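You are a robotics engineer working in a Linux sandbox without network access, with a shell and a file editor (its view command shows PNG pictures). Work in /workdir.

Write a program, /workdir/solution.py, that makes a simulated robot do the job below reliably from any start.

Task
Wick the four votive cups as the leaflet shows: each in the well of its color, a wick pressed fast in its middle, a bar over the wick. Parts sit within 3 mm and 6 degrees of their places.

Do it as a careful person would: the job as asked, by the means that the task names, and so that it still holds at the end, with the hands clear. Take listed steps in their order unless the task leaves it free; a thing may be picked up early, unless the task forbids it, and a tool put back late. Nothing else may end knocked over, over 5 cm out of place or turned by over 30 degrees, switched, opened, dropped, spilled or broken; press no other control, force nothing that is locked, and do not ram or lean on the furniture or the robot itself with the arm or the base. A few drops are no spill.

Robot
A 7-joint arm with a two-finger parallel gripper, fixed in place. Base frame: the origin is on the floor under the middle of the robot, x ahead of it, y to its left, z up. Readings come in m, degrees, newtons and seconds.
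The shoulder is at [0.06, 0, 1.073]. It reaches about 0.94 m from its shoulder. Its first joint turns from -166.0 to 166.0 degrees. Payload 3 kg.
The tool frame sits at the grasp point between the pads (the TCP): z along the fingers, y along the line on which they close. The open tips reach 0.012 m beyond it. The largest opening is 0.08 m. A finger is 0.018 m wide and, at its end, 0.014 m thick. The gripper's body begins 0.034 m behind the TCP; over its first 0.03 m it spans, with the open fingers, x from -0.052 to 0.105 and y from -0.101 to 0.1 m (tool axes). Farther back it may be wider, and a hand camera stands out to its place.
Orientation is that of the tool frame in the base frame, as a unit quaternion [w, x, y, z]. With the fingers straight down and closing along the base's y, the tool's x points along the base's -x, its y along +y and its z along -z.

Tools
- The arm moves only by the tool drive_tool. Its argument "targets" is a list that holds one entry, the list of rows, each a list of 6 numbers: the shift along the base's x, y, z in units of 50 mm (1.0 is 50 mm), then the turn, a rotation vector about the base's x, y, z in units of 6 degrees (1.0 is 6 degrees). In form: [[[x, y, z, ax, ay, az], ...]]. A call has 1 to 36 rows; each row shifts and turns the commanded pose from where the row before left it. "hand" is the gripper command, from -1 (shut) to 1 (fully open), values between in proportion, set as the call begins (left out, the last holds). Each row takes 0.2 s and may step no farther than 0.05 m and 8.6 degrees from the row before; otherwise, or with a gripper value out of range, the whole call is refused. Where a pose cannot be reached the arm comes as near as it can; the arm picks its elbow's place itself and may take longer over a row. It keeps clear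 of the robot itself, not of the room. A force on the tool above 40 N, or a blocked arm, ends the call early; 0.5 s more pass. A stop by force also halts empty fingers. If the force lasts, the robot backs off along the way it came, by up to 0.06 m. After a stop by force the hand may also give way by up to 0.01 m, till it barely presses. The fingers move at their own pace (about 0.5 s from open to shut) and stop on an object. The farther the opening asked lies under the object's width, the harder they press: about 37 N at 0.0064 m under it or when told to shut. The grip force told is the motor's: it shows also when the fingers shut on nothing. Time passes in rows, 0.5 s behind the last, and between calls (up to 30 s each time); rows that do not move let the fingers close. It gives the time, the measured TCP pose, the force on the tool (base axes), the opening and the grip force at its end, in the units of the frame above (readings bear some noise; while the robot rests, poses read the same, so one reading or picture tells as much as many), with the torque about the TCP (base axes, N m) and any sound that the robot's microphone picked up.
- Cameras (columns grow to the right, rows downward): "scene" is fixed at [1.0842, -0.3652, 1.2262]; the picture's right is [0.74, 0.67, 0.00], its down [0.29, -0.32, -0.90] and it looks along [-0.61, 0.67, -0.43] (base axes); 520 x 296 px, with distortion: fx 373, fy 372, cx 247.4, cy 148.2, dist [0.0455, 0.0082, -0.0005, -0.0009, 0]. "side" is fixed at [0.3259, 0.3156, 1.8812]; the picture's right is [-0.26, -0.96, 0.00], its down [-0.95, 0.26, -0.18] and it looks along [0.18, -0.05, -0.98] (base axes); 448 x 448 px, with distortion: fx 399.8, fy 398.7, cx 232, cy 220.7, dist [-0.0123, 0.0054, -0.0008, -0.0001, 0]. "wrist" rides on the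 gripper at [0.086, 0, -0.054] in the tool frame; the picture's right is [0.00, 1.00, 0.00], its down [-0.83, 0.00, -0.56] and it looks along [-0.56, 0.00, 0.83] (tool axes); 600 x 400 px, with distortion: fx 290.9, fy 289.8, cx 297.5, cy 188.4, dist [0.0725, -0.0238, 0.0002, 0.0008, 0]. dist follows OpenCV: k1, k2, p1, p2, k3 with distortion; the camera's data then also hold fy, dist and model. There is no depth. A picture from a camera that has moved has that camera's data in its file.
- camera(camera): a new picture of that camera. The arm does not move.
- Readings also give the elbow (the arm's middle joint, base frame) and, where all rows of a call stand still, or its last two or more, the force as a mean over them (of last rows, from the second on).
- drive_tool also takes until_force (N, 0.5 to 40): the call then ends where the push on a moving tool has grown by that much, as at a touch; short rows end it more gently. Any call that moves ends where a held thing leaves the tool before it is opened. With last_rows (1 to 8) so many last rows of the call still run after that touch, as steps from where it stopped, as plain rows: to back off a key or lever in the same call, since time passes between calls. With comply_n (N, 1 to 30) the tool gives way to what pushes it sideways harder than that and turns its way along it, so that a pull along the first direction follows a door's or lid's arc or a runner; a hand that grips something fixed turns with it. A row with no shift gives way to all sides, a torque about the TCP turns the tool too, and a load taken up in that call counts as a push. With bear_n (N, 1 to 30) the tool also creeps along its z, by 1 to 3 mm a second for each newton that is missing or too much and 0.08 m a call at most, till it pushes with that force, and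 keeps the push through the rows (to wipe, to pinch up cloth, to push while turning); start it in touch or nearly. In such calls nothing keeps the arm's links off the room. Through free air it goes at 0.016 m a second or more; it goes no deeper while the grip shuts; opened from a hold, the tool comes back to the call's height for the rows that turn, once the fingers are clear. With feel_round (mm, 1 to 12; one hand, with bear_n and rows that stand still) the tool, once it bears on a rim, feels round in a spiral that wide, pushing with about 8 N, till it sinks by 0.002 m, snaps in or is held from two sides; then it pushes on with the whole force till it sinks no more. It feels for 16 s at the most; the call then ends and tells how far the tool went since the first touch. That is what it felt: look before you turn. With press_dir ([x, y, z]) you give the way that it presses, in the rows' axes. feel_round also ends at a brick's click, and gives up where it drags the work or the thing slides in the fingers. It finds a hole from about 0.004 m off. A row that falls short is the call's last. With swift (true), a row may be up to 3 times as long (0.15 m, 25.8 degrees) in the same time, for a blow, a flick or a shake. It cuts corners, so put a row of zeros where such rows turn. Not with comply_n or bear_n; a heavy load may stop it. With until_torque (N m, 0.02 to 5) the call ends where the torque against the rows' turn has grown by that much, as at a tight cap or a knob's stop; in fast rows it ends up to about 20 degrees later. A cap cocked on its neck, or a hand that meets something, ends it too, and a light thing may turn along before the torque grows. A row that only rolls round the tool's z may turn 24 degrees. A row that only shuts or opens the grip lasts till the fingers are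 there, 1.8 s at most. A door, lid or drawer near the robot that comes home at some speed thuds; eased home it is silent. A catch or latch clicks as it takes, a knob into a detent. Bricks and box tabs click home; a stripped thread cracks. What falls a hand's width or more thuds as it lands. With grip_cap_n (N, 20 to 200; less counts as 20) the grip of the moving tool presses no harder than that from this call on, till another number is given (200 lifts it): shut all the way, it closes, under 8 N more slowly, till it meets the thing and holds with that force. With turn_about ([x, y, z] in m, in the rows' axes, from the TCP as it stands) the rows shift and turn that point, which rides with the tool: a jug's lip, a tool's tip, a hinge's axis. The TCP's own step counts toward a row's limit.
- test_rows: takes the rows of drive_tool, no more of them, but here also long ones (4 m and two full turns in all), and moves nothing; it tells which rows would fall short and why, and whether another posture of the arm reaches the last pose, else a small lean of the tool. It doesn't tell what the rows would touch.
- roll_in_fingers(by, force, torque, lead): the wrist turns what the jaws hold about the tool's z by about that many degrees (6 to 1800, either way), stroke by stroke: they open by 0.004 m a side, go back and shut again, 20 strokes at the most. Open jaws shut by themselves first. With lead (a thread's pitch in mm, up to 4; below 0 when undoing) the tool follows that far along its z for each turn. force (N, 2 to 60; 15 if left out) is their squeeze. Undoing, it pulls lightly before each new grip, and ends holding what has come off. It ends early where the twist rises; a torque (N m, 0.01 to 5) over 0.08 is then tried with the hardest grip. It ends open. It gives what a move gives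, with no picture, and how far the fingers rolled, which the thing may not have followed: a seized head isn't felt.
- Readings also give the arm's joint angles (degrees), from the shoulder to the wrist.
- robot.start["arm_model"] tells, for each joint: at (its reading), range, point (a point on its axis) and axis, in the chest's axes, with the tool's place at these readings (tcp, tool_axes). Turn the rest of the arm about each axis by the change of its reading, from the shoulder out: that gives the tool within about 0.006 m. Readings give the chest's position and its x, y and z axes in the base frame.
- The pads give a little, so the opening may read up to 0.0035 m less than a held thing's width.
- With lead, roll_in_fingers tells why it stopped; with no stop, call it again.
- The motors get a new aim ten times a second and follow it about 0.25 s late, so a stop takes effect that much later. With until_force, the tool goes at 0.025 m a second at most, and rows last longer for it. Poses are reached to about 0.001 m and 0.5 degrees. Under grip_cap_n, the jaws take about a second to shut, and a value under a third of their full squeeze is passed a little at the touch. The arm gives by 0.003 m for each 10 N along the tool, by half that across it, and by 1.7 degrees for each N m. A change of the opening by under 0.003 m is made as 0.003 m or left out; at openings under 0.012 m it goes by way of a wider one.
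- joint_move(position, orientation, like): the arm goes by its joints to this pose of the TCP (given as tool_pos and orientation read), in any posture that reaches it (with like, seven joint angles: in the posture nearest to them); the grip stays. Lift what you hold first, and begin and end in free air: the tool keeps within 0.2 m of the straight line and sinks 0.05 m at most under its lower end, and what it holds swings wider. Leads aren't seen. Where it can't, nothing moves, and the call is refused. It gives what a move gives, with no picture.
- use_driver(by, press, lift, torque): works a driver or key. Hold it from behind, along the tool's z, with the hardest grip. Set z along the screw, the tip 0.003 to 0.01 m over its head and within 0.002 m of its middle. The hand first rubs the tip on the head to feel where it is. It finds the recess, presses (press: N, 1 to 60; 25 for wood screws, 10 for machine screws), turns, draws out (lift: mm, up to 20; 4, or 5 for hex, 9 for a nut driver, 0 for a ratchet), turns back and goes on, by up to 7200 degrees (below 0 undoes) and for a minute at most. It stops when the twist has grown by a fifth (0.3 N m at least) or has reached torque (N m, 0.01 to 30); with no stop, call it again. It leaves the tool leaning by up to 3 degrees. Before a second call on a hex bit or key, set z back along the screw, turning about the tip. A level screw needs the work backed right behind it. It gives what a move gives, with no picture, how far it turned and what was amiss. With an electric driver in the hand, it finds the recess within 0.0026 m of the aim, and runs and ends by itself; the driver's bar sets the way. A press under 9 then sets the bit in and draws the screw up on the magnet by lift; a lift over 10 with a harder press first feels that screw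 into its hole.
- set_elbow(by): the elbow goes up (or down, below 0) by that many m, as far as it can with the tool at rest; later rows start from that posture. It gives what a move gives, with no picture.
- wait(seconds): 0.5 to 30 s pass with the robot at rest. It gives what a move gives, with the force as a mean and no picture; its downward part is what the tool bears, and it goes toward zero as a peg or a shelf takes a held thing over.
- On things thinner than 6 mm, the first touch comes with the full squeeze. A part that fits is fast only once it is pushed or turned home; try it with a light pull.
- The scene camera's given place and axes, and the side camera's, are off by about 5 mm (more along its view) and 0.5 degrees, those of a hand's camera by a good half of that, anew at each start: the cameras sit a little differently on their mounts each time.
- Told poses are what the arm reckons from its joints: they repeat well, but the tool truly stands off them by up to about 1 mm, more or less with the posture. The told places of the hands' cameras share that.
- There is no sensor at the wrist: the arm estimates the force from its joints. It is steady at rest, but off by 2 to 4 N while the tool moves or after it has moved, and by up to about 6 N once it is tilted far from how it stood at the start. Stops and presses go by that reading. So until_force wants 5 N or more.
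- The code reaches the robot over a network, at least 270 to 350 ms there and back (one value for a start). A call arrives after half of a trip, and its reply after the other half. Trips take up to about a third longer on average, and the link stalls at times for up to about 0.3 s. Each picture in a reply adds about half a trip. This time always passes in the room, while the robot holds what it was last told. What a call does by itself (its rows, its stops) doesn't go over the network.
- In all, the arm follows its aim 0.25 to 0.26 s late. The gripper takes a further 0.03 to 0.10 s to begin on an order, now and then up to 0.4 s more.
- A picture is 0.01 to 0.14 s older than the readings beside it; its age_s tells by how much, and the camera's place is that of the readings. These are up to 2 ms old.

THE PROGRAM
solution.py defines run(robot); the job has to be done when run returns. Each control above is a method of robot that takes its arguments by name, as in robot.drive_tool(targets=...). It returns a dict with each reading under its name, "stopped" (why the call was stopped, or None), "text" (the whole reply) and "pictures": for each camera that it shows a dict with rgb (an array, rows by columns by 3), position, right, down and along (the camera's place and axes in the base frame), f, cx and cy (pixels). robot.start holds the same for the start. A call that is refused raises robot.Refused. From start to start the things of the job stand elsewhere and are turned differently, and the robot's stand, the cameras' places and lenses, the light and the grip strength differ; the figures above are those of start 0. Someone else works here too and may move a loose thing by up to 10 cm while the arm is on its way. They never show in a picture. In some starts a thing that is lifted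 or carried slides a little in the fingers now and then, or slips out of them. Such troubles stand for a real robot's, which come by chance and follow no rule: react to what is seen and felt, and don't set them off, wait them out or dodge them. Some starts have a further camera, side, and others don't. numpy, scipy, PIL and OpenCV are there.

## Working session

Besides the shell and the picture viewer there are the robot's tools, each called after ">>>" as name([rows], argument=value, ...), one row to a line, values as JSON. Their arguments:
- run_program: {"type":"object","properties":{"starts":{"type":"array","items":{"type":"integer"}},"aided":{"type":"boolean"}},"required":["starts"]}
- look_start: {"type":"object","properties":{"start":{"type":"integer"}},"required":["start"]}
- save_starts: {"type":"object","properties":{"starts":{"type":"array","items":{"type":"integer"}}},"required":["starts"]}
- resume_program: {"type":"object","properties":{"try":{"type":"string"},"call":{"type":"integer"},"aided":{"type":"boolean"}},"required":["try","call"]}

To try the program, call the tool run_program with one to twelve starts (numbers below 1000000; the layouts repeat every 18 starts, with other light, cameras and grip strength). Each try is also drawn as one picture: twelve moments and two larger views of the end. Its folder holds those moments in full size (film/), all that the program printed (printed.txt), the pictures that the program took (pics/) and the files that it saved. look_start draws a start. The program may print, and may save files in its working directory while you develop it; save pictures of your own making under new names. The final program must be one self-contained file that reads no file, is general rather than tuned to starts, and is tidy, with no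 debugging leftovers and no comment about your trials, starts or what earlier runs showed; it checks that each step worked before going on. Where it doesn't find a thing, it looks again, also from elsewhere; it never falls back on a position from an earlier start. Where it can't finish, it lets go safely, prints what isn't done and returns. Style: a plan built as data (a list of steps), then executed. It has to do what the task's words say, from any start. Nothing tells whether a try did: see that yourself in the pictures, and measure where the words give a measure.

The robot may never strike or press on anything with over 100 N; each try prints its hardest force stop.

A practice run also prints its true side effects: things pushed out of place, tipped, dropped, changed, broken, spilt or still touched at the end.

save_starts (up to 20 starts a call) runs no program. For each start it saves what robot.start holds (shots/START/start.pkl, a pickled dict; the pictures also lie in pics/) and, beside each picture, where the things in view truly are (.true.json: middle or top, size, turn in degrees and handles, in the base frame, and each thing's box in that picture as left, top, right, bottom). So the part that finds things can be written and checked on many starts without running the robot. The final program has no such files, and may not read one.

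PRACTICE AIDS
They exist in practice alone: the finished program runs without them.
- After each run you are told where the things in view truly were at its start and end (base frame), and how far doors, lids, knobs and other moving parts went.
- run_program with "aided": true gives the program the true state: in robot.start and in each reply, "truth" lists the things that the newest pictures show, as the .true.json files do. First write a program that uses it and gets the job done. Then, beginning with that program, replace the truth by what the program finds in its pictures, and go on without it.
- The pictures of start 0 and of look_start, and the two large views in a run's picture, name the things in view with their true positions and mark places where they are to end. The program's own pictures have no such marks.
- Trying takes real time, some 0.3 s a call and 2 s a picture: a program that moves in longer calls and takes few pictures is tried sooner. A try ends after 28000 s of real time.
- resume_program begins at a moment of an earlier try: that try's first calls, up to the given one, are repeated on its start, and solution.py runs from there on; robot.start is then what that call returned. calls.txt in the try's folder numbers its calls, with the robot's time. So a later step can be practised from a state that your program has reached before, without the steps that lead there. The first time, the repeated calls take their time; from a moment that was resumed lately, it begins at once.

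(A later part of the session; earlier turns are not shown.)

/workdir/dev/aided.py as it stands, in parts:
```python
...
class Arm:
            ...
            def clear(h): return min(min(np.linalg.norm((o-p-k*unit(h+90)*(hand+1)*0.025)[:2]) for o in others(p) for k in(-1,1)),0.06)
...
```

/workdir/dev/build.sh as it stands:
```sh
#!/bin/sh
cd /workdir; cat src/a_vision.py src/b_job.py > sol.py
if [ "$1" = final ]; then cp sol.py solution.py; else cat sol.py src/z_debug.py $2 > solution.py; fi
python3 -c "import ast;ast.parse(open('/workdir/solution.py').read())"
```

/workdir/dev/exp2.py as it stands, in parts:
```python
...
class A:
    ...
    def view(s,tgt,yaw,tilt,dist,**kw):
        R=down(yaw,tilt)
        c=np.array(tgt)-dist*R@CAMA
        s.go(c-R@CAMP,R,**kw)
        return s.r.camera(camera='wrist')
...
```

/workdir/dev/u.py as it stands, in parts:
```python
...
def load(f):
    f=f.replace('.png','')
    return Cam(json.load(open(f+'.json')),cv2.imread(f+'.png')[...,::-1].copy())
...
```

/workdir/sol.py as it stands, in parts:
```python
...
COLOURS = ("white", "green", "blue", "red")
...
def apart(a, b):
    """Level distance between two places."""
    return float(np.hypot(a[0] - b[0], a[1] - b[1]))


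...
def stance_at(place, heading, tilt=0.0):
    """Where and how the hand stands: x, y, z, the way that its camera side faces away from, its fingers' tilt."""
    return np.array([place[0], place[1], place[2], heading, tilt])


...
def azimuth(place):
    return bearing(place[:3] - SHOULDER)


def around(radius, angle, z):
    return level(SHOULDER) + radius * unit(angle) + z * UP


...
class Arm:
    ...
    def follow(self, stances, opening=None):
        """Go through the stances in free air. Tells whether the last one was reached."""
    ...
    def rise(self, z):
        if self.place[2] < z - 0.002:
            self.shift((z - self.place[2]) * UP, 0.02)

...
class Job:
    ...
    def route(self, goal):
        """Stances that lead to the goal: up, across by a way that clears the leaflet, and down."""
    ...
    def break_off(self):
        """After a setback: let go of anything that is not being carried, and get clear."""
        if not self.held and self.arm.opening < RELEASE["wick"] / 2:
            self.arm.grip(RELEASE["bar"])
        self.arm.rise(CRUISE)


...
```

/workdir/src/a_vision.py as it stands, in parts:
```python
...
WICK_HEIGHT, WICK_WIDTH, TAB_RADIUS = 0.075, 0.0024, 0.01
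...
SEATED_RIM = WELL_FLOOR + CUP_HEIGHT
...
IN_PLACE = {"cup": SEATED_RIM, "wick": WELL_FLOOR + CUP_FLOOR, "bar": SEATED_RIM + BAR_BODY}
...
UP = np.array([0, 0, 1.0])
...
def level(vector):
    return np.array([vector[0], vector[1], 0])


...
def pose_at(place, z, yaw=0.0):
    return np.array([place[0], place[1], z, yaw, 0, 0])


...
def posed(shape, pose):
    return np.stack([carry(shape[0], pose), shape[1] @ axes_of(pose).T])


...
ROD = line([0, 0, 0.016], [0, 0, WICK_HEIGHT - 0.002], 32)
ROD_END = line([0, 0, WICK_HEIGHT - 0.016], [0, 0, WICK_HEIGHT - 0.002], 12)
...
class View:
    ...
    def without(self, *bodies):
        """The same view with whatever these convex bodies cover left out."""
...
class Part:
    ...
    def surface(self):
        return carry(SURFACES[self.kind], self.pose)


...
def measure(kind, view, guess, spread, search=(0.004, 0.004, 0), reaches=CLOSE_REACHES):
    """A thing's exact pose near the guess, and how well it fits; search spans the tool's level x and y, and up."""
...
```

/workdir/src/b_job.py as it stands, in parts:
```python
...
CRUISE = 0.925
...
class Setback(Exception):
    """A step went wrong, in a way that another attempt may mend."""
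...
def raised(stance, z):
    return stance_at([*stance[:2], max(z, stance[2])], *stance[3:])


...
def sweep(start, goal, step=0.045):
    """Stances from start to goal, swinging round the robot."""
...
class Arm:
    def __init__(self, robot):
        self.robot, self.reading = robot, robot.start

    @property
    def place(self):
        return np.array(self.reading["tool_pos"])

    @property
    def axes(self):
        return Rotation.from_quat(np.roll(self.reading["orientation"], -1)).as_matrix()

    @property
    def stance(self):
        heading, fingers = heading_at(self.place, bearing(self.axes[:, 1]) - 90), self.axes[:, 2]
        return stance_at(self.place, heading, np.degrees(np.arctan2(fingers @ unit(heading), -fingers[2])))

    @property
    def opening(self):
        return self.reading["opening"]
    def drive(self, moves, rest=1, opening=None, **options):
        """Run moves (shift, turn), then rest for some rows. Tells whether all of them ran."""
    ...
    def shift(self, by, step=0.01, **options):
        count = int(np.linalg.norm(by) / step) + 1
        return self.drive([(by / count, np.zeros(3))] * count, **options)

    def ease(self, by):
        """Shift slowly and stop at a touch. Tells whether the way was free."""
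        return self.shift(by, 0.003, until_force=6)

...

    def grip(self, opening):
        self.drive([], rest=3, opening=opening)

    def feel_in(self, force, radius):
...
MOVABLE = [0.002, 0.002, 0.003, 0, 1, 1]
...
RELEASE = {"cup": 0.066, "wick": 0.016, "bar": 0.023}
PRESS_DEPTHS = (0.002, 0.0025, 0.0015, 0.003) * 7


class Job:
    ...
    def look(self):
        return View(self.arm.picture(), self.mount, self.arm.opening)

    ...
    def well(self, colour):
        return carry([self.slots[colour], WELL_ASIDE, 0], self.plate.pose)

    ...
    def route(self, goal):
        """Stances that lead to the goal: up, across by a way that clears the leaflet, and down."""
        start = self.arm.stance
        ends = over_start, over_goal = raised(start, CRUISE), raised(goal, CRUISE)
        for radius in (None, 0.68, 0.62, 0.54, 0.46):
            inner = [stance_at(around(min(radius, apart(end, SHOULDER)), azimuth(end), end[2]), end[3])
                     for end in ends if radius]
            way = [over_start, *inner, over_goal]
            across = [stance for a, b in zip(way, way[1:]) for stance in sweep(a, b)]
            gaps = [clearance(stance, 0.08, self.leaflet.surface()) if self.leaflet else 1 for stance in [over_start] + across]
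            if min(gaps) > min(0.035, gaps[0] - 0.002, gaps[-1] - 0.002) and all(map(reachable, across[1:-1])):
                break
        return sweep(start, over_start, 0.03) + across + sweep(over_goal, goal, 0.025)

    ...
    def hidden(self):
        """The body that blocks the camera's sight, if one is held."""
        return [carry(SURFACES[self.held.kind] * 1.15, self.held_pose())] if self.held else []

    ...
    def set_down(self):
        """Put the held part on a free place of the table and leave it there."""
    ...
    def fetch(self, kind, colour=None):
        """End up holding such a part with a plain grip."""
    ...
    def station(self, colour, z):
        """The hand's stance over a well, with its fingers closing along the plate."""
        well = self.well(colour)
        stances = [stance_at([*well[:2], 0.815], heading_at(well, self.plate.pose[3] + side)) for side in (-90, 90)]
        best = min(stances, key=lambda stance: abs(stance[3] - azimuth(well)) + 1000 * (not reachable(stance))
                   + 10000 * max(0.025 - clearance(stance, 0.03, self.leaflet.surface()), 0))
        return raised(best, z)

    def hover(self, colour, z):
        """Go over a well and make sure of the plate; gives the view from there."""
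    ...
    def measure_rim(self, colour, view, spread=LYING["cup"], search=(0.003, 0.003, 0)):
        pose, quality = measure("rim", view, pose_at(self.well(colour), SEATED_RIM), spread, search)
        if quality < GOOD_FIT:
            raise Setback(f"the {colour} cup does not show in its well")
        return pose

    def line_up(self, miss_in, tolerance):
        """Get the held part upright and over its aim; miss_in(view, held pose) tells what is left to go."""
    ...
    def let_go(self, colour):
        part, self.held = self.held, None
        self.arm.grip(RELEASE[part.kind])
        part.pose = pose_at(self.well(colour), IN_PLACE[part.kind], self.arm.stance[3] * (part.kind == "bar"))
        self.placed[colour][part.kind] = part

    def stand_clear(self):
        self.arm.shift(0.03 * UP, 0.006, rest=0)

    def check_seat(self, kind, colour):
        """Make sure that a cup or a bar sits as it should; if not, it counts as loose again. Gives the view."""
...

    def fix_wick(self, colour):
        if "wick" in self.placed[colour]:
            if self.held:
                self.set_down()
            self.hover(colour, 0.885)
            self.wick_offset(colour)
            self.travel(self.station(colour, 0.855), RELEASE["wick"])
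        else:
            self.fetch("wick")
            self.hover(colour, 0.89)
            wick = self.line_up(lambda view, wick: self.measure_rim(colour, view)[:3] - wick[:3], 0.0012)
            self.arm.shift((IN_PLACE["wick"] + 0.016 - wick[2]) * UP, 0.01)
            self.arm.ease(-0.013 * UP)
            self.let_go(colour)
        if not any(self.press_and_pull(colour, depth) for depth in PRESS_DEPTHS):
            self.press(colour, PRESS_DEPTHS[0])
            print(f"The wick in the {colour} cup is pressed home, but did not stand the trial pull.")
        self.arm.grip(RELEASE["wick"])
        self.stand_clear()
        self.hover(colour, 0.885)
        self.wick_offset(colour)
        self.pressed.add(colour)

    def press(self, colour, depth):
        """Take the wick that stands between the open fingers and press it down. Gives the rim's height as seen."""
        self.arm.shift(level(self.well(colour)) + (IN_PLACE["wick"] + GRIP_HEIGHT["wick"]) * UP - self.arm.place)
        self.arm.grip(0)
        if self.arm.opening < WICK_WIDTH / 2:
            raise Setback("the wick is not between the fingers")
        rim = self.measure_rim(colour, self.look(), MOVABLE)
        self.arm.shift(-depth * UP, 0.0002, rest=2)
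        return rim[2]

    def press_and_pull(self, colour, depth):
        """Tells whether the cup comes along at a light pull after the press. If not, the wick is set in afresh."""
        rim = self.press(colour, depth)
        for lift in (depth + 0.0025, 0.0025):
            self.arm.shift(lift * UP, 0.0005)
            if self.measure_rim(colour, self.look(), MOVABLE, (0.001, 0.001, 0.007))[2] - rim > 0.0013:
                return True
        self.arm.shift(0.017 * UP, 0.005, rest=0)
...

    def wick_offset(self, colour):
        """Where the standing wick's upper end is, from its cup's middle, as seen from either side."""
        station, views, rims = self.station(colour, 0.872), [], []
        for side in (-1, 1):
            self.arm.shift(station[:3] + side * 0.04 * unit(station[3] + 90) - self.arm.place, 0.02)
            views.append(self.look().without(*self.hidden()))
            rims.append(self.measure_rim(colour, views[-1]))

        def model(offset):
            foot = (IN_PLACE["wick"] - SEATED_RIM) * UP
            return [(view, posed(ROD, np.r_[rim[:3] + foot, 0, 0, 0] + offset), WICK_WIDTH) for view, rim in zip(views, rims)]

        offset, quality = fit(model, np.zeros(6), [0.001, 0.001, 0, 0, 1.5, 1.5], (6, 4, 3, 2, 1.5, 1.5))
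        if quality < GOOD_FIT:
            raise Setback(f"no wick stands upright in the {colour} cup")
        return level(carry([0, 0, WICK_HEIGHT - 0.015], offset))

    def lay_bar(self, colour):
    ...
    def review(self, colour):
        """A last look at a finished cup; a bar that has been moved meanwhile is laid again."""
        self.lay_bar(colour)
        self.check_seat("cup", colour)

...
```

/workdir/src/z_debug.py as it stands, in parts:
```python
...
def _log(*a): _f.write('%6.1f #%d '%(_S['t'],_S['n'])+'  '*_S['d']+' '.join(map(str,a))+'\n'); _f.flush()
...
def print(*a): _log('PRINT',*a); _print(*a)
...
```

```bash
cd /workdir && cat runs/041_*/trials.txt | cut -c1-220 | head -120; ls runs/041_start72
```

```text
[["G", 0, 0.828, 200], [[0.51, [0.1, -0.4, -0.3, -0.6, -0.5, -0.6, 1.1, 0.9, 1.8, 4.3], [0.51, 0.48, -0.83, 0.52, 0.51], 0.58, [-0.2, -0.2, 0.4], false], false]]
[["G", 0, 0.828, 20], [[0.66, [0.0, 0.0, 0.0, 0.1, 0.7, 0.7, 1.6, 1.7, 2.8], [0.66, 0.65, -0.67, -0.67, 0.66], 0.6, [1.6, 0.0, 0.1], false], false]]
[["G", 0, 0.84, 20], [[0.16, [-0.1, 0.1, 0.2, 0.1, 0.8, 0.7, 2.0, 2.1], [-0.34, -0.35, -0.37, 0.16], 0.59, [-0.2, -0.1, 0.1], false], false]]
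[["G", 0.0008, 0.828, 20], [[0.88, [0.1, 0.6, 0.6, 0.5, 0.3, 0.3, 2.8], [-1.74, 0.88], 0.67, [0.0, 0.4, 0.1], false], true]]
[["R", 1], [[2.7, [3.0]], true, 46, 46]]
[["G", 0, 0.84, 200], [[0.02, [0.0, 0.2, 0.2, 0.2, 0.9, 1.0, 3.0], [0.02], 0.55, [0.1, -0.4, 0.0], false], false]]
[["G", 0, 0.828, 200], [[0.66, [0.0, 0.0, -0.7, -0.6, 1.1, 1.5, 1.9, 2.3], [0.68, -0.29, -0.27, -0.3, 0.66], 0.61, [0.0, 0.1, 0.0], false], false]]
[["G", 0, 0.828, 20], [[0.84, [0.8, 0.8, 0.7, 0.6, 0.6, 1.3, 2.4], [-0.64, -0.61, 0.81, -0.51, 0.84], 0.58, [0.4, -0.7, -0.2], false], false]]
[["G", 0, 0.84, 20], [[0.01, [0.0, -0.2, -0.2, 0.0, 0.1, 0.0, 2.1], [0.01], 0.49, [0.0, -0.2, 0.0], false], true]]
[["G", 0.0008, 0.828, 20], [[0.75, [-0.3, -0.3, -0.2, -0.2, -0.3, 1.4, 1.6, 1.5, 2.6], [0.75], 0.66, [0.0, 0.1, -0.1], false], true]]
[["R", 1], [[2.9, [3.3]], false, 46, 72]]
[["G", 0, 0.84, 200], [[0.49, [-0.1, 0.0, 0.0, 2.6], [0.46, 0.45, -0.38, -0.41, 0.49], 0.41, [0.0, 0.0, 0.0], false], false]]
[["G", 0, 0.828, 200], [[0.17, [-0.1, 0.2, 0.2, 0.0, 0.0, 0.1, 1.9, 1.3, 2.7], [0.17], 0.62, [-0.1, 0.0, 0.0], false], false]]
[["G", 0, 0.828, 20], [[0.13, [-0.3, -0.3, -0.4, 0.2, 0.2, 0.3, 1.4, 1.8, 4.0], [0.13], 0.58, [-0.1, 0.1, -0.2], false], false]]
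[["G", 0, 0.84, 20], [[-0.09, [0.0, 0.0, 0.2, 0.3, 0.2, 0.2, 0.2, 2.8], [-0.81, -0.09], 0.5, [0.0, -0.2, 0.0], false], true]]
[["G", 0.0008, 0.828, 20], [[0.59, [0.2, 0.1, 0.2, 0.1, 0.0, 1.7, 1.8, 2.4], [-0.17, 0.58, 0.59, 0.59, 0.59], 0.66, [0.2, 0.0, 0.7], false], true]]
[["R", 1], [[3.1, [2.2]], false, 45, 71]]
[["G", 0, 0.84, 200], [[0.02, [0.1, 0.1, 0.3, 0.3, 0.6, 0.7, 0.6, 2.5], [-1.31, 0.02], 0.52, [0.0, -0.4, 0.1], false], true]]
[["R", 0], [[2.2, []], false, 46, 72]]
[["G", 0, 0.828, 200], [[-0.26, [-0.4, -0.4, -0.4, 0.8, 0.8, 0.5, 0.5, 0.5, 1.8, 2.8], [0.23, 0.23, -0.47, -0.3, -0.26], -0.06, [-0.2, -0.3, 0.1], false], false]]
[["G", 0, 0.828, 20], [[0.68, [0.0, -0.7, -0.7, 0.0, 0.0, 0.0, 1.2, 1.3, 2.8], [0.67, 0.69, -0.44, -0.44, 0.68], -0.04, [0.4, -0.4, -1.2], false], true]]
[["G", 0, 0.84, 20], [[0.08, [0.8, 0.8, 0.5, 0.5, 0.5, 0.4, 0.4, 2.0, 2.2], [0.76, -0.28, -0.33, 0.08], -0.0, [0.2, -0.3, -0.1], false], true]]
[["G", 0.0008, 0.828, 20], [[1.38, [0.1, 2.5], [-0.49, 1.43, 0.49, 0.49, 1.38], -0.03, [0.1, 0.0, 0.0], false], false]]
[["R", 1], [[2.1, [2.1]], true, 46, 46]]
[["G", 0, 0.84, 200], [[-0.08, [-0.1, -0.1, 0.0, 0.1, 1.7, 1.7, 1.8, 1.7, 1.9, 2.5], [1.04, -0.08], 0.02, [-1.0, 1.2, 1.3], false], true]]
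[["G", 0, 0.828, 200], [[-0.17, [-0.5, -0.5, -0.5, 1.3, 1.2, 4.0], [-0.17], -0.06, [0.4, 0.4, 0.0], false], false]]
[["G", 0, 0.828, 20], [[-0.05, [0.0, -0.3, -0.3, -0.3, -0.2, -0.2, 1.5, 1.9, 1.9, 4.1], [0.64, -0.36, -0.05], -0.01, [-0.3, 0.4, 0.2], false], true]]
[["G", 0, 0.84, 20], [[0.13, [-0.5, -0.4, -0.5, -0.6, -0.6, -0.2, -0.2, -0.2, 1.9, 1.9, 4.2], [0.13], 0.03, [0.0, 0.1, 0.0], false], false]]
[["G", 0.0008, 0.828, 20], [[0.95, [0.0, 1.3, 1.3, 1.3, 0.0, 0.0, 1.3, 1.3, 3.1], [-0.18, 0.95], 0.04, [-0.4, -0.3, -0.3], false], true]]
[["R", 1], [[2.2, [2.7]], true, 46, 46]]
[["G", 0, 0.84, 200], [[-0.17, [0.0, 0.0, 0.7, 0.7, -0.1, 0.0, -0.1, 0.7, 0.7, 2.5], [-0.17], 0.04, [0.0, 0.1, 0.0], false], false]]
[["G", 0, 0.828, 200], [[0.06, [0.0, -0.1, -0.1, -0.1, -0.1, 0.0, 1.8, 2.6], [0.06], 0.03, [0.9, -0.7, 0.1], false], true]]
[["G", 0, 0.828, 20], [[0.5, [0.0, 0.8, 0.8, 0.8, 0.8, 0.8, 1.0, 0.6, 2.4], [-0.23, -0.24, -0.23, 0.42, 0.5], 0.2, [0.3, 1.0, 0.0], false], true]]
[["G", 0, 0.84, 20], [[0.93, [0.1, -0.3, -0.3, -0.3, -1.0, -1.0, 1.2, 1.6, 1.2, 3.3], [0.95, -0.22, -0.23, -0.23, 0.93], 0.03, [1.7, 1.4, -0.8], false], false]]
[["G", 0.0008, 0.828, 20], [[1.29, [0.0, 0.7, 0.7, 0.7, 0.6, 0.6, 2.6], [0.12, 1.25, 0.07, 1.26, 1.29], 0.04, [0.0, 0.0, 0.0], false], false]]
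[["R", 1], [[2.1, [2.9]], true, 46, 46]]
[["G", 0, 0.84, 200], [[-0.33, [0.0, -0.2, -0.2, -0.2, 0.5, 0.5, 0.4, 0.5, 2.0, 1.6, 3.9], [0.25, 0.24, 0.24, -0.31, -0.33], 0.07, [-0.1, -0.1, -0.3], false], false]]
[["R", 0], [[2.1, []], false, 46, 73]]
[["G", 0, 0.828, 200], [[-0.44, [0.1, 0.1, 0.5, 0.6, 0.5, 1.4, 1.6, 3.0], [-0.38, 0.35, 0.35, -0.41, -0.44], -0.31, [0.1, 0.1, 0.1], false], false]]
[["G", 0, 0.828, 20], [[0.1, [0.4, 0.5, 0.4, -0.1, -0.1, 0.9, 0.8, 2.0, 2.4], [0.1], -0.31, [-0.4, -0.4, -0.2], false], true]]
[["G", 0, 0.84, 20], [[0.04, [-0.2, -0.3, -0.3, -0.5, -0.7, 1.2, 1.7, 2.5], [0.61, 0.61, 0.04], -0.02, [0.9, -0.3, -0.4], false], true]]
[["G", 0.0008, 0.828, 20], [[1.12, [0.1, 0.1, 0.0, -0.3, -0.1, -0.1, -0.1, 2.4], [-0.4, 1.19, 1.17, -0.21, 1.12], -0.21, [-0.5, -0.2, 0.0], false], false]]
[["R", 1], [[2.7, [2.1]], false, 46, 73]]
[["G", 0, 0.84, 200], [[-0.35, [-0.1, -0.2, -0.2, -0.2, -0.3, 0.8, 0.7, 2.2], [0.29, 0.28, 0.28, -0.35, -0.35], -0.24, [-0.8, -0.2, 0.4], false], true]]
[["G", 0, 0.828, 200], [[0.2, [0.1, -0.2, -0.4, -0.3, 0.7, 0.9, 2.3], [0.22, 0.2, 0.2], -0.37, [0.3, -0.1, -0.2], false], true]]
[["G", 0, 0.828, 20], [[-0.03, [-0.2, 0.2, 0.2, 0.2, 1.6, 1.5, 2.7], [-0.03], -0.54, [0.0, 0.4, -0.2], false], false]]
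[["G", 0, 0.84, 20], [[0.07, [-0.1, -0.1, -0.4, -0.4, 0.2, 0.2, 2.0, 1.7, 1.8, 3.7], [0.07], -0.07, [0.1, 0.0, 0.2], false], false]]
[["G", 0.0008, 0.828, 20], [[0.85, [0.2, 0.3, 0.2, 1.0, 0.9, 1.9, 2.0, 3.3], [-0.51, 0.85], -0.23, [-0.2, 0.0, -0.1], false], false]]
[["R", 1], [[2.2, [2.7]], true, 46, 46]]
[["G", 0, 0.84, 200], [[-0.09, [0.1, 0.2, 0.3, 0.2, 0.6, 0.4, 2.5], [-0.09], -0.25, [-0.2, 0.2, 0.4], false], true]]
[["G", 0, 0.828, 200], [[-0.04, [0.1, 0.6, 0.5, 1.2, 1.5, 1.2, 3.2], [-0.97, 0.44, 0.47, -0.04], -0.5, [0.1, -0.2, 0.0], false], false]]
[["G", 0, 0.828, 20], [[-0.44, [0.0, -0.2, -0.1, -0.1, -0.2, 1.2, 1.5, 3.0], [-0.46, 0.3, 0.26, -0.44, -0.44], -0.13, [-0.1, -0.1, 0.0], false], false]]
[["G", 0, 0.84, 20], [[0.38, [0.0, 0.4, 0.3, 0.4, 0.4, 0.6, 2.3], [0.37, 0.36, -0.97, 0.36, 0.38], -0.09, [0.3, -0.1, 0.0], false], true]]
[["G", 0.0008, 0.828, 20], [[0.86, [-0.1, 0.0, 0.3, 0.5, 0.3, 0.6, 0.8, 2.6], [-0.4, 0.86], -0.08, [0.3, -0.3, 1.9], false], false]]
[["R", 1], [[2.4, [2.3]], true, 46, 46]]
[["G", 0, 0.84, 200], [[-0.24, [0.0, -0.1, -0.5, -0.6, 0.3, 0.4, 1.9, 1.7, 4.0], [0.47, -0.29, -0.28, 0.49, -0.24], -0.25, [-0.7, -0.6, 0.2], false], false]]
[["R", 0], [[2.3, []], true, 46, 46]]
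[["G", 0, 0.828, 200], [[0.01, [-0.4, -0.4, -0.4, -0.2, -0.4, -0.4, 1.9, 2.1], [0.57, -0.41, -0.43, 0.55, 0.01], 0.13, [-0.6, -0.2, 0.2], false], true]]
[["G", 0, 0.828, 20], [[0.23, [0.4, 0.5, 0.4, 0.9, 0.8, 0.9, 0.8, 0.8, 3.0], [-0.38, 0.21, 0.21, 0.21, 0.23], 0.21, [0.1, 0.0, -0.1], false], false]]
[["G", 0, 0.84, 20], [[-0.01, [0.0, 0.0, 0.3, 0.2, 0.5, 0.5, 0.6, 2.8], [-0.01], 0.15, [-0.4, -0.4, -0.1], false], true]]
[["G", 0.0008, 0.828, 20], [[0.54, [0.0, 0.3, 0.5, 0.5, 0.1, 0.0, 0.1, 0.1, 2.1], [0.52, 0.55, 1.49, 0.53, 0.54], 0.24, [0.4, -0.4, -0.9], false], true]]
[["R", 1], [[2.7, [2.8]], true, 46, 46]]
[["G", 0, 0.84, 200], [[-0.2, [-0.1, -0.3, -0.5, -0.1, 0.1, 0.0, 1.6, 2.1], [-0.22, -0.2], 0.17, [-0.2, -0.4, -0.1], false], true]]
[["G", 0, 0.828, 200], [[0.35, [-0.2, -0.1, 0.0, 0.0, 0.0, -0.1, 1.3, 1.6, 1.6, 3.7], [0.39, 0.37, 0.39, -0.55, 0.35], 0.6, [0.3, 0.1, -1.2], false], false]]
[["G", 0, 0.828, 20], [[-0.28, [-0.5, -0.4, -0.4, -0.5, -0.3, 1.1, 0.8, 1.0, 1.6, 2.2], [-0.27, -0.28, -0.3, 0.65, -0.28], 0.56, [0.2, 0.4, 0.2], false], true]]
[["G", 0, 0.84, 20], [[0.19, [0.2, 0.5, 0.4, 0.5, 1.1, 1.3, 3.4], [1.33, 0.24, 0.19], 0.19, [0.1, -0.1, 0.1], false], true]]
[["G", 0.0008, 0.828, 20], [[0.64, [0.1, 0.1, 0.3, 0.3, 0.1, 0.2, 2.1], [1.65, 0.64], 0.6, [0.0, 0.0, 0.2], false], false]]
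[["G", 0, 0.828, 200], [[0.45, [0.1, 0.2, 0.1, 0.3, 0.3, 0.2, 1.6, 1.8, 4.3], [0.41, 0.4, -0.63, 0.44, 0.45], 0.37, [-0.7, 0.9, 0.1], false], false]]
[["G", 0, 0.828, 20], [[0.03, [0.0, 0.6, 0.5, 0.8, 0.7, 0.7, 1.6, 1.6, 3.8], [0.99, -0.42, 0.03], 0.37, [0.1, 0.0, 0.0], false], true]]
[["G", 0, 0.84, 20], [[-1.12, [0.4, 0.4, 0.8, 0.7, 0.8, 1.5, 1.5, 3.7], [0.4, 0.36, 0.36, 0.37, -1.12], 0.34, [0.1, 0.0, 0.0], false], true]]
[["G", 0.0008, 0.828, 20], [[0.81, [0.0, -1.2, -1.2, -1.3, -0.5, -0.5, 0.9, 1.1, 3.5], [0.37, 0.39, 0.38, 0.81], 0.36, [0.2, 1.1, -1.7], false], true]]
[["R", 1], [[2.1, [3.3]], true, 46, 46]]
[["G", 0, 0.84, 200], [[-0.93, [0.0, 0.4, 0.4, 0.5, 0.5, 0.5, 2.2], [0.46, 0.45, -0.53, 0.46, -0.93], 0.39, [-0.1, 0.3, 0.0], false], true]]
[["G", 0, 0.828, 200], [[0.28, [0.0, -0.1, 0.0, 0.4, 0.4, 0.6, 0.6, 0.6, 2.3], [0.28, 0.28, -0.94, 0.27, 0.28], 0.13, [0.0, -0.1, 0.1], false], true]]
[["G", 0, 0.828, 20], [[-0.59, [-0.1, -0.1, -0.1, -0.2, 0.2, 0.2, 0.2, 1.7, 2.0, 4.4], [0.26, -0.6, -0.61, 0.87, -0.59], 0.52, [-0.4, 1.0, 0.0], false], false]]
[["G", 0, 0.84, 20], [[-0.61, [0.9, 0.8, 0.9, 0.6, 0.5, 2.2], [0.39, -0.62, 0.36, 0.37, -0.61], 0.13, [-1.1, -0.7, 0.4], false], true]]
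[["G", 0.0008, 0.828, 20], [[1.35, [0.0, 0.2, 0.1, 0.2, 1.0, 1.0, 3.2], [-0.17, 1.34, 1.23, -0.17, 1.35], 0.33, [-1.4, -0.5, 0.2], false], false]]
[["R", 1], [[2.3, [2.4]], false, 46, 73]]
[["G", 0, 0.84, 200], [[-0.19, [0.0, 0.0, -0.9, -0.9, -0.5, -0.4, 1.7, 2.3], [0.51, 0.51, -0.19], -0.04, [-0.2, -0.4, -0.1], false], false]]
[["G", 0, 0.828, 200], [[-0.13, [0.2, 0.2, 0.1, 0.3, 0.4, 0.6, 0.6, 1.9, 3.2], [-0.13], 0.06, [-0.1, -0.3, 0.0], false], true]]
[["G", 0, 0.828, 20], [[-0.03, [-0.1, 0.0, 0.1, 0.1, 0.9, 0.9, 0.9, 2.5], [-0.03], 0.06, [0.0, -0.1, 0.1], false], false]]
[["G", 0, 0.84, 20], [[-0.06, [-0.1, -0.1, -0.1, -0.3, -0.3, 0.3, 0.2, 2.2], [-0.06], 0.07, [-0.1, -0.4, 0.0], false], true]]
[["G", 0.0008, 0.828, 20], [[1.4, [-0.1, 0.0, 0.0, 0.1, 0.2, 0.3, 2.6], [0.55, 0.55, 0.55, 0.55, 1.4], 0.38, [0.8, 1.0, 0.0], false], false]]
[["R", 1], [[3.9, [2.6]], true, 46, 46]]
[["G", 0, 0.84, 200], [[-0.14, [0.0, -0.3, -0.2, 0.0, -0.1, 0.0, 1.8, 1.8, 3.4], [-0.47, -0.14], 0.07, [-0.1, -0.2, -0.1], false], true]]
[["R", 0], [[2.4, []], false, 46, 73]]
[["G", 0, 0.828, 200], [[0.49, [0.0, -0.3, -0.3, -0.7, -0.7, -0.7, 0.5, 0.4, 1.1, 1.2, 3.4], [-0.23, 0.49, -0.23, -0.23, 0.49], -0.04, [-0.1, -0.2, 0.1], false], true]]
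[["G", 0, 0.828, 20], [[0.35, [0.0, 0.0, 0.7, 0.8, 0.5, 0.5, 0.6, 2.2], [0.41, 0.4, -0.62, 0.34, 0.35], 0.17, [-0.2, 0.1, -0.1], false], false]]
[["G", 0, 0.84, 20], [[-0.23, [0.2, 0.2, -0.6, -0.6, -0.8, -0.8, -0.8, 1.3, 1.2, 1.6, 4.0], [0.57, 0.56, -0.24, -0.24, -0.23], 0.17, [-0.3, 0.0, -0.1], false], true]]
[["G", 0.0008, 0.828, 20], [[1.56, [0.0, 0.3, 0.3, 0.2, 0.1, 0.1, 0.2, 0.5, 1.6, 1.8, 3.8], [0.47, 0.46, 0.47, 0.47, 1.56], 0.09, [-0.1, 0.0, 0.2], false], false]]
[["R", 1], [[2.9, [3.8]], true, 46, 46]]
[["G", 0, 0.84, 200], [[-0.67, [0.0, 0.7, 0.7, 1.0, 1.0, 1.3, 1.3, 1.4, 3.5], [-0.65, 0.43, 0.5, -0.66, -0.67], -0.0, [-0.4, -0.2, 0.0], false], true]]
[["G", 0, 0.828, 200], [[-0.54, [-0.1, -0.6, -0.6, -0.7, -1.0, -0.9, 1.1, 0.6, 2.8], [0.33, 0.37, 0.35, -0.54, -0.54], -0.06, [-0.3, -0.4, 0.1], false], true]]
[["G", 0, 0.828, 20], [[-0.29, [0.1, -0.5, -0.6, -1.0, -1.0, -1.1, 0.9, 0.7, 1.1, 3.4], [-0.29, -0.27, -0.26, 0.95, -0.29], -0.17, [0.2, -0.4, -0.4], false], true]]
[["G", 0, 0.84, 20], [[-0.12, [0.1, -0.1, -0.1, -0.1, -0.1, -0.1, 1.8, 2.2], [-0.12], 0.0, [0.0, 0.0, 0.1], false], true]]
[["G", 0.0008, 0.828, 20], [[0.44, [0.0, 0.0, 0.5, 0.5, 0.5, 0.4, 2.1], [-1.02, 1.24, 1.25, 0.43, 0.44], 0.11, [0.0, -0.1, 0.3], false], false]]
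aim.json
calls.txt
film
film.png
log.json
mount.json
out.txt
pics
printed.txt
solution.py
trials.txt
```

```bash
cd /workdir; grep -H "left the tool" runs/*/out.txt | cut -c1-260; echo; python3 - <<'E'
import json
L=json.load(open('runs/041_start72/log.json'))
for t in L[-1]['truth'][:4]: print(t)
E
```

```text
runs/037_start77/out.txt: 194.7 #103   STOP stopped in row 7: the held thing left the tool; the commanded pose is now the measured one ['heard: thud', 'stopped in row 7: the held thing left the tool; the commanded pose is now the measured one'] [-0.0283, 0.546
runs/037_start85/out.txt: 499.8 #264   STOP stopped in row 6: the held thing left the tool; the commanded pose is now the measured one ['stopped in row 6: the held thing left the tool; the commanded pose is now the measured one'] [0.7302, 0.2516, 0.9253] [0.6,
runs/038_start83/out.txt: 625.2 #364   STOP stopped in row 3: the held thing left the tool; the commanded pose is now the measured one ['stopped in row 3: the held thing left the tool; the commanded pose is now the measured one'] [0.4747, 0.6578, 0.7792] [2.6,
runs/038_start84/out.txt: 529.8 #293   STOP stopped in row 5: the held thing left the tool; the commanded pose is now the measured one ['stopped in row 5: the held thing left the tool; the commanded pose is now the measured one'] [0.3133, 0.6593, 0.9239] [0.0,
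runs/038_start84/out.txt: 869.5 #491   STOP stopped in row 12: the held thing left the tool; the commanded pose is now the measured one ['heard: thud', 'stopped in row 12: the held thing left the tool; the commanded pose is now the measured one'] [-0.1601, 0.4
runs/038_start88/out.txt: 476.2 #272   STOP stopped in row 6: the held thing left the tool; the commanded pose is now the measured one ['heard: thud', 'stopped in row 6: the held thing left the tool; the commanded pose is now the measured one'] [0.3241, 0.4538
runs/039_start74/out.txt: 840.8 #441 STOP stopped in row 12: the held thing left the tool; the commanded pose is now the measured one ['heard: thud', 'stopped in row 12: the held thing left the tool; the commanded pose is now the measured one'] [0.3081, 0.5181
runs/039_start80/out.txt: 216.6 #115 STOP stopped in row 8: the held thing left the tool; the commanded pose is now the measured one ['stopped in row 8: the held thing left the tool; the commanded pose is now the measured one'] [0.0273, 0.5839, 0.9089] [-1.4, 
runs/040_start74/out.txt: 150.6 #79 STOP stopped in row 10: the held thing left the tool; the commanded pose is now the measured one ['heard: thud', 'stopped in row 10: the held thing left the tool; the commanded pose is now the measured one'] [0.5446, 0.2693,
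runs/040_start75/out.txt: 516.4 #277   STOP stopped in row 4: the held thing left the tool; the commanded pose is now the measured one ['stopped in row 4: the held thing left the tool; the commanded pose is now the measured one'] [0.2277, 0.7529, 0.8841] [0.0,
runs/040_start84/out.txt:1003.2 #530 STOP stopped in row 6: the held thing left the tool; the commanded pose is now the measured one ['stopped in row 6: the held thing left the tool; the commanded pose is now the measured one'] [0.0535, 0.4938, 0.8226] [-0.2, 
runs/041_start82/out.txt: 658.2 #423 STOP stopped in row 5: the held thing left the tool; the commanded pose is now the measured one ['stopped in row 5: the held thing left the tool; the commanded pose is now the measured one'] [0.4111, 0.45, 0.8499] [-1.3, -0
runs/041_start92/out.txt: 737.5 #457 STOP stopped in row 10: the held thing left the tool; the commanded pose is now the measured one ['heard: thud', 'stopped in row 10: the held thing left the tool; the commanded pose is now the measured one'] [0.3208, 0.5462

{'name': 'pouring plate', 'centre': [0.602, 0.407, 0.75], 'size': [0.35, 0.11, 0.02], 'yaw': 94.0, 'tilt': 0, 'foot_top_z': [0.74, 0.76]}
{'name': 'white votive cup', 'centre': [0.293, 0.68, 0.766], 'size': [0.056, 0.056, 0.052], 'yaw': 23.0, 'tilt': 0, 'foot_top_z': [0.74, 0.792]}
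{'name': 'votive wick', 'centre': [0.762, 0.277, 0.777], 'size': [0.02, 0.02, 0.075], 'yaw': -44.0, 'tilt': 0, 'foot_top_z': [0.74, 0.815]}
{'name': 'centering bar', 'centre': [0.657, 0.154, 0.747], 'size': [0.074, 0.016, 0.014], 'yaw': 17.0, 'tilt': 0, 'foot_top_z': [0.74, 0.754]}
```

```bash
cd /workdir && ls runs | tr '\n' ' '; nproc; free -g | head -2; df -h /workdir | tail -1
```

```text
002_start3 003_start3 004_start3 005_start3 006_start3 007_start3 008_start3 009_start3 010_start3 011_start3 012_start3 013_start3 014_start3 015_start20 015_start21 016_start20 016_start21 017_start20 018_start20 019_start20 020_start3 021_start3 022_start3 023_start3 024_start3 025_start3 026_start21 027_start21 028_start21 029_start21 030_start3 031_start21 032_start3 033_start36 033_start37 033_start38 033_start40 033_start41 033_start42 033_start43 033_start44 033_start45 034_start46 034_start47 034_start48 034_start49 034_start50 034_start51 034_start52 034_start53 035_start54 035_start58 035_start59 035_start68 036_start58 037_start72 037_start76 037_start77 037_start80 037_start85 037_start86 038_start74 038_start76 038_start80 038_start83 038_start84 038_start88 039_start72 039_start74 039_start76 039_start80 039_start86 040_start72 040_start74 040_start75 040_start76 040_start82 040_start83 040_start84 040_start86 040_start88 040_start92 041_start72 041_start74 041_start76 041_start82 041_start86 041_start92 2
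               total        used        free      shared  buff/cache   available
Mem:               3           0           3           0           0           3
/dev/vda        252G  4.0G   78G   5% /
```

```bash
cd /workdir && for r in 037_start77 037_start85 038_start83 038_start84 038_start88 039_start74 039_start80 040_start74 040_start75 040_start84 041_start82 041_start92; do echo "== $r"; grep -n -B2 -A4 "left the tool" runs/$r/out.txt | grep -v " m " | sed -e 's/stopped in row \([0-9]*\): the held thing left the tool; the commanded pose is now the measured one/ROW\1/g' | cut -c1-230; done
```

```text
== 037_start77
77- 189.1 #100   < approach -> True
78- 192.7 #102   = pick_up <cup red [-0.0863  0.5428  0.792   0.    ] s0.94 m0> <g 105 t0 a0 w0.056> -> True
79: 194.7 #103   STOP ROW7 ['heard: thud', 'ROW7'] [-0.0283, 0.5466, 0.9258] [-0.4, 1.3, -2.1] 0.0 [81.3, 12.9, 18.0, 125.9, -5.5, 41.9, -2.1]
80- 194.7 #103 PRINT red cup: the cup slipped out of the fingers
81- 196.4 #104 > seat_cup red
82- 196.4 #104   > search [-0.028   0.5465  0.9255]
83- 219.8 #118 PRINT red cup: it found no way there; nothing moved
== 037_start85
185- 494.0 #261   < approach -> True
186- 497.9 #263   = pick_up <wick  [0.7387 0.2224 0.74   0.    ] s0.94 m0> <g 15 t0 a0 w0.0024> -> True
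187: 499.8 #264   STOP ROW6 ['ROW6'] [0.7302, 0.2516, 0.9253] [0.6, -1.9, 0.2] 0.0 [31.0, 38.9, -13.3, 84.5, 9.9, 57.6, -8.3]
188- 499.8 #264 PRINT wick in the red cup: the wick slipped out of the fingers
189- 501.5 #265 > fix_wick red
190- 501.5 #265   > search [0.73   0.2518 0.9251]
191- 565.2 #301 PRINT wick in the red cup: there is no wick that the hand can get at
== 038_start83
263- 621.4 #362   < approach -> True
264: 625.2 #364   STOP ROW3 ['ROW3'] [0.4747, 0.6578, 0.7792] [2.6, 0.0, 0.4] 0.0 [43.3, 69.5, 26.4, 55.8, -28.7, 60.1, -49.7]
265- 625.2 #364 PRINT bar on the green cup: the bar slipped out of the fingers
266- 629.5 #366 > lay_bar green
267- 629.5 #366   > search [ 0.3686  0.4494  0.754  90.      0.      0.    ]
268- 636.1 #370     stock + <bar  [  0.4682   0.6508   0.754  130.    ] s0.87 m0> -
== 038_start84
202- 524.4 #290   < approach -> True
203- 528.1 #292   = pick_up <wick  [0.3172 0.6615 0.74   0.    ] s0.91 m0> <g 75 t0 a0 w0.0024> -> True
204: 529.8 #293   STOP ROW5 ['ROW5'] [0.3133, 0.6593, 0.9239] [0.0, 0.8, 1.2] 0.0 [64.8, 36.6, 5.3, 87.5, -4.2, 56.1, -3.0]
205- 529.8 #293 PRINT wick in the red cup: the wick slipped out of the fingers
206- 531.4 #294 > fix_wick red
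207- 531.4 #294   > search [0.3132 0.6594 0.924 ]
208- 533.5 #296     stock + <wick  [0.316  0.6596 0.74   0.    ] s0.91 m0> -
--
406- 866.3 #490 > set_down
407- 866.3 #490   = free_spot -> <bar  [-0.1596  0.4933  0.754  31.7979] s0.90 m0>
408: 869.5 #491   STOP ROW12 ['heard: thud', 'ROW12'] [-0.1601, 0.4937, 0.8748] [-0.2, -0.1, -0.3] 0.0 [104.5, 16.6, 9.3, 129.3, -5.0, 34.5, 85.8]
409- 869.5 #491 Traceback (most recent call last):
410-  File "solution.py", line 1387, in run
411-    try: _run(_R(robot))
412-         ~~~~^^^^^^^^^^^
== 038_start88
206- 470.3 #269   < approach -> True
207- 474.0 #271   = pick_up <bar  [  0.34     0.4308   0.754  115.9671] s0.92 m0> <g 0 t0 a0 w0.016> -> True
208: 476.2 #272   STOP ROW6 ['heard: thud', 'ROW6'] [0.3241, 0.4538, 0.9249] [1.2, 0.8, -0.4] 0.0 [30.0, 9.6, 29.8, 131.8, -7.5, 39.8, -47.3]
209- 476.2 #272 PRINT bar on the green cup: the bar slipped out of the fingers
210- 477.8 #273 > lay_bar green
211- 477.8 #273   > search [ 0.3172  0.5172  0.754  18.      0.      0.    ]
212- 480.9 #275     stock + <bar  [  0.3627   0.3816   0.754  116.    ] s0.77 m0> -
== 039_start74
78- 779.6 #407 = feel_in 10 4 -> None
79- 800.4 #419 STOP stopped in row 12: the force on the tool changed by as much as was asked; the commanded pose now lies on the row's line, as far along as the tool got [] [0.3451, 0.6018, 0.8422] [-1.0, 2.6, 1.2] 0.0 [52.8, 37.8
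80: 840.8 #441 STOP ROW12 ['heard: thud', 'ROW12'] [0.3081, 0.5181, 0.9402] [1.4, 1.7, -0.9] 0.0 [67.4, 22.2, 7.3, 109.5, -38.8, 70.4, -45.6]
81- 840.8 #442 Traceback (most recent call last):
82-  File "solution.py", line 1387, in run
83-    try: _run(_R(robot))
84-         ~~~~^^^^^^^^^^^
== 039_start80
61- 169.0 #90 < press_and_pull -> True
62: 216.6 #115 STOP ROW8 ['ROW8'] [0.0273, 0.5839, 0.9089] [-1.4, 1.4, -2.2] 0.0 [69.9, 24.0, 25.8, 112.3, -17.1, 55.0, -16.5]
63- 216.6 #116 Traceback (most recent call last):
64-  File "solution.py", line 1387, in run
65-    try: _run(_R(robot))
66-         ~~~~^^^^^^^^^^^
== 040_start74
51- 144.5 #76 < approach -> True
52- 147.9 #78 = pick_up <bar  [ 0.5172  0.1284  0.754  28.3951] s0.92 m0> <g 0 t0 a0 w0.016> -> True
53: 150.6 #79 STOP ROW10 ['heard: thud', 'ROW10'] [0.5446, 0.2693, 0.9252] [2.5, 0.4, -1.5] 0.0 [37.6, 12.6, -8.5, 125.8, 2.0, 41.6, -30.4]
54- 150.6 #79 PRINT drop the bar slipped out of the fingers
55- 152.2 #80 > seat_cup green
56- 152.2 #80   > approach <cup green [0.1098 0.5759 0.792  0.    ] s0.95 m0> <g 120 t0 a0 w0.056>
== 040_start75
142- 511.1 #274   < approach -> True
143- 514.8 #276   = pick_up <cup blue [0.2271 0.7527 0.792  0.    ] s0.96 m0> <g 75 t0 a0 w0.056> -> True
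144: 516.4 #277   STOP ROW4 ['ROW4'] [0.2277, 0.7529, 0.8841] [0.0, 0.6, -1.0] 0.0 [61.5, 57.6, 27.0, 61.7, -24.8, 66.3, 12.5]
145- 516.4 #277 PRINT retop the cup slipped out of the fingers
146- 519.7 #279 > seat_cup red
147- 519.7 #279   > approach <cup red [0.356  0.4103 0.792  0.    ] s0.96 m0> <g 60 t0 a0 w0.056>
== 040_start84
271- 988.3 #522 TOP 1.6 0.8452
273:1003.2 #530 STOP ROW6 ['ROW6'] [0.0535, 0.4938, 0.8226] [-0.2, 0.8, -0.1] 0.0153 [109.3, 18.9, -16.8, 138.3, 14.0, 23.7, 69.6]
274-1019.0 #535 STOP None ['heard: thud'] [0.4854, 0.147, 1.0504] [0.4, -0.6, -0.2] 0.0798 [82.9, -30.9, -59.0, 137.2, -29.6, 63.2, -67.0]
275-1027.7 #537 end
== 041_start82
46- 364.1 #227 STOP stopped in row 2: it sank and bears again, or is held from two sides; the commanded pose is now the measured one [] [0.4123, 0.4479, 0.8029] [0.4, 0.5, 1.4] 0.0554 [41.8, 29.6, 9.3, 122.8, -9.6, 27.5, 91.8]
47- 364.1 #227 = feel_in 10 4 -> None
48: 658.2 #423 STOP ROW5 ['ROW5'] [0.4111, 0.45, 0.8499] [-1.3, -0.6, 0.6] 0.0 [40.7, 23.7, 11.0, 123.1, -7.2, 33.4, 90.3]
49- 658.2 #424 Traceback (most recent call last):
50-  File "solution.py", line 1451, in run
51-    try: _run(R)
52-         ~~~~^^^
== 041_start92
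50- 117.7 #60 < line_up -> [ 0.3491  0.6072  0.8218  0.     -0.0485 -0.005 ]
51: 737.5 #457 STOP ROW10 ['heard: thud', 'ROW10'] [0.3208, 0.5462, 0.9267] [-0.5, -1.6, 2.0] 0.0 [81.9, 26.7, -13.0, 103.9, -18.2, 63.6, -51.9]
52- 737.5 #458 Traceback (most recent call last):
53-  File "solution.py", line 1451, in run
54-    try: _run(R)
55-         ~~~~^^^
```

```bash
cd /workdir && grep -h pull runs/039_*/trials.txt; cp src/b_job.py dev/b_job_v2.py; cp src/a_vision.py dev/a_vision_v2.py; python3 - <<'E'
import re
p='src/b_job.py'; s=open(p).read()
def rep(a,b):
    global s
    assert s.count(a)==1,(s.count(a),a)
    s=s.replace(a,b)
rep('''    def grip(self, opening):
        self.drive([], rest=3, opening=opening)
''','''    def grip(self, opening, force=200):
        self.drive([], rest=3 if force == 200 else 7, opening=opening, grip_cap_n=force)
''')
rep('''    @property
    def opening(self):
        return self.reading["opening"]
''','''    @property
    def opening(self):
        return self.reading["opening"]

    @property
    def push(self):
        return self.reading["force"][2]
''')
rep('''PRESS_DEPTHS = (0.002, 0.0025, 0.0015, 0.003) * 7
''','''WICK_TIP = IN_PLACE["wick"] + WICK_HEIGHT
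PRESS_FORCES = (1.5, 2, 1.5, 2.5, 1.5, 2, 1.5, 4) * 4
''')
rep('''        start = self.arm.stance
        ends = over_start, over_goal = raised(start, CRUISE), raised(goal, CRUISE)
''','''        start, height, step = self.arm.stance, CRUISE, 0.045
        if self.held:
            height, step = WICK_TIP + 0.015 + self.arm.place[2] - self.hidden()[0][:, 2].min(), 0.022
        ends = over_start, over_goal = raised(start, height), raised(goal, height)
''')
rep('''for stance in sweep(a, b)]
            gaps''','''for stance in sweep(a, b, step)]
            gaps''')
rep('''return sweep(start, over_start, 0.03) + across + sweep(over_goal, goal, 0.025)''','''return sweep(start, over_start, 0.65 * step) + across + sweep(over_goal, goal, 0.55 * step)''')
a=s.index('    def fix_wick(self'); b=s.index('    def wick_offset(')
s=s[:a]+'''    def fix_wick(self, colour):
        if "wick" not in self.placed[colour]:
            self.fetch("wick")
            self.hover(colour, 0.89)
            wick = self.line_up(lambda view, wick: self.measure_rim(colour, view)[:3] - wick[:3], 0.0012)
            self.arm.shift((IN_PLACE["wick"] + 0.016 - wick[2]) * UP, 0.01)
            self.arm.ease(-0.013 * UP)
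            self.let_go(colour)
            self.stand_clear()
        self.make_fast(colour, PRESS_FORCES)
        self.pressed.add(colour)

    def make_fast(self, colour, forces):
        """Press the standing wick with one force after another, till it stands a light pull."""
        if self.held:
            self.set_down()
        self.hover(colour, 0.885)
        offset = self.wick_offset(colour)
        self.arm.shift(self.station(colour, 0.86)[:3] - self.arm.place, 0.02, opening=RELEASE["wick"])
        tip = level(self.measure_rim(colour, self.look())[:3] + offset) + WICK_TIP * UP
        fast = any(self.press_and_pull(colour, tip, force) for force in forces)
        self.stand_clear()
        if not fast:
            raise Setback("the wick does not stand a light pull")

    def press_and_pull(self, colour, tip, force):
        """Pinch the wick's tip, press, lift a little and let go. Tells whether the cup came along."""
        self.arm.shift(tip + 0.007 * UP - self.arm.place, 0.005, rest=2)
        self.arm.grip(0, 20)
        if self.arm.opening < WICK_WIDTH / 2:
            raise Setback("the wick is not between the fingers")
        rim, height, idle = self.measure_rim(colour, self.look(), MOVABLE), self.arm.place[2], self.arm.push
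        for _ in range(10):
            if self.arm.push - idle >= force:
                break
            self.arm.shift(-0.0005 * UP, rest=2)
        self.arm.shift((height + 0.0035 - self.arm.place[2]) * UP)
        risen = self.measure_rim(colour, self.look(), MOVABLE, (0.001, 0.001, 0.005))[2] - rim[2]
        self.arm.grip(RELEASE["wick"])
        return risen > 0.0013

'''+s[b:]
rep('''        pose, quality = measure("rim", view, pose_at(self.well(colour), SEATED_RIM), spread, search)
''','''        view = view.without(*[part.surface() for part in self.placed[colour].values() if part.kind == "bar"])
        pose, quality = measure("rim", view, pose_at(self.well(colour), SEATED_RIM), spread, search)
''')
rep('''            return [(view, posed(ROD, np.r_[rim[:3] + foot, 0, 0, 0] + offset), WICK_WIDTH) for view, rim in zip(views, rims)]
''','''            rod = ROD_END if "bar" in self.placed[colour] else ROD
            return [(view, posed(rod, np.r_[rim[:3] + foot, 0, 0, 0] + offset), WICK_WIDTH) for view, rim in zip(views, rims)]
''')
rep('''        """A last look at a finished cup; a bar that has been moved meanwhile is laid again."""
        self.lay_bar(colour)
''','''        """Make sure that the wick is still fast under its bar, and that bar and cup still sit as they should."""
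        self.lay_bar(colour)
        self.make_fast(colour, (0, *PRESS_FORCES))
        self.check_seat("bar", colour)
''')
open(p,'w').write(s)
E
grep -n "press" src/z_debug.py | cut -c1-200
```

```text
[["pull", "open"], [2, false, 46, 71]]
[["pull", "lower"], [4, true, 46, 46]]
[["pull", "open"], [4, true, 46, 46]]
[["pull", "lower"], null]
[["pull", "open"], [0, true, 46, 46]]
[["pull", "lower"], [1, false, 46, 72]]
[["pull", "open"], [2, true, 46, 46]]
[["pull", "lower"], [0, true, 46, 46]]
[["pull", "open"], [0, true, 46, 46]]
[["pull", "lower"], [0, false, 46, 73]]
[["pull", "open"], [0, true, 45, 45]]
[["pull", "lower"], [0, true, 45, 45]]
[["pull", "open"], [5, true, 46, 46]]
[["pull", "lower"], [0, false, 46, 74]]
[["pull", "open"], [0, true, 46, 46]]
[["pull", "lower"], [1, true, 46, 46]]
[["pull", "open"], [0, true, 46, 46]]
[["pull", "lower"], [0, true, 46, 46]]
[["pull", "open"], [1, true, 45, 45]]
[["pull", "lower"], null]
[["pull", "open"], [2, true, 46, 46]]
[["pull", "open"], [1, true, 46, 46]]
[["pull", "lower"], [0, false, 47, 74]]
5:np.set_printoptions(precision=4,suppress=True,linewidth=200)
28:for _n in('survey','seat_cup','fix_wick','lay_bar','search','find_plate_again','set_down','approach','check_seat','press_and_pull','line_up','wick_offset'): _wrap(Job,_n,True)
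```

```bash
cd /workdir && cat > dev/judge.py <<'E'


# ---- after the job: log the true end state, then tip every cup to see whether its wick is fast
def _tn(name,p):
    ts=sorted((t for t in _S['truth'] if name in t['name']),key=lambda t:apart(t['centre'],p)); return ts[0] if ts else None
_pp=Job.press_and_pull
def _pp2(self,c,tip,force):
    n=len(_L); r=_pp(self,c,tip,force); z=[next((t['foot_top_z'][0] for t in l['truth'] if c in t['name']),None) for l in _L[n:]]
    _log('PULL',c,'bar' in self.placed[c],force,r,z); return r
Job.press_and_pull=_pp2
def tip(j,a,c):
    j.hover(c,0.885); w=level(j.well(c)); wk=_tn('wick',w); b=_tn('bar',w); cu=_tn('cup',w); end=[cu['name'],cu['centre'],cu['tilt'],wk['centre'],wk['tilt'],b['centre'],b['tilt']]
    a.shift(w+0.85*UP-a.place,0.02,opening=0.072); a.shift(w+0.805*UP-a.place,0.01); a.grip(0); a.shift(0.02*UP,0.005); a.rise(0.95); j.placed[c].clear()
    az=azimuth(j.plate.pose)-75; s=stance_at(around(0.45,az,1.05),az+90); a.follow(j.route(s)+sweep(s,stance_at(s,az+90,-108))); j.look()
    cu=_tn(c,a.place); wk=_tn('wick',a.place); held=a.opening>0.04
    ok=bool(cu and wk and abs(cu['tilt']-wk['tilt'])<2 and abs(np.linalg.norm(np.subtract(cu['centre'],wk['centre']))-0.0175)<0.002)
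    r=[c,ok,held,cu and [cu['tilt'],cu['centre']],wk and [wk['tilt'],wk['centre']],end]; a.follow(sweep(a.stance,s),0.08); return r
_J=[]; _ji=Job.__init__
def _init(self,r): _ji(self,r); _J.append(self)
Job.__init__=_init
_job=_run
def _run(robot):
    _job(robot); j=_J[0]; out=open('trials.txt','w'); _log('JOB END')
    for c in COLOURS:
        if len(j.placed[c])==3:
            try: out.write(_json.dumps(tip(j,j.arm,c))+'\n'); out.flush()
            except Setback as e: print('judge',e); j.break_off()
E
sh dev/build.sh x dev/judge.py
```

```text
(no output)
```

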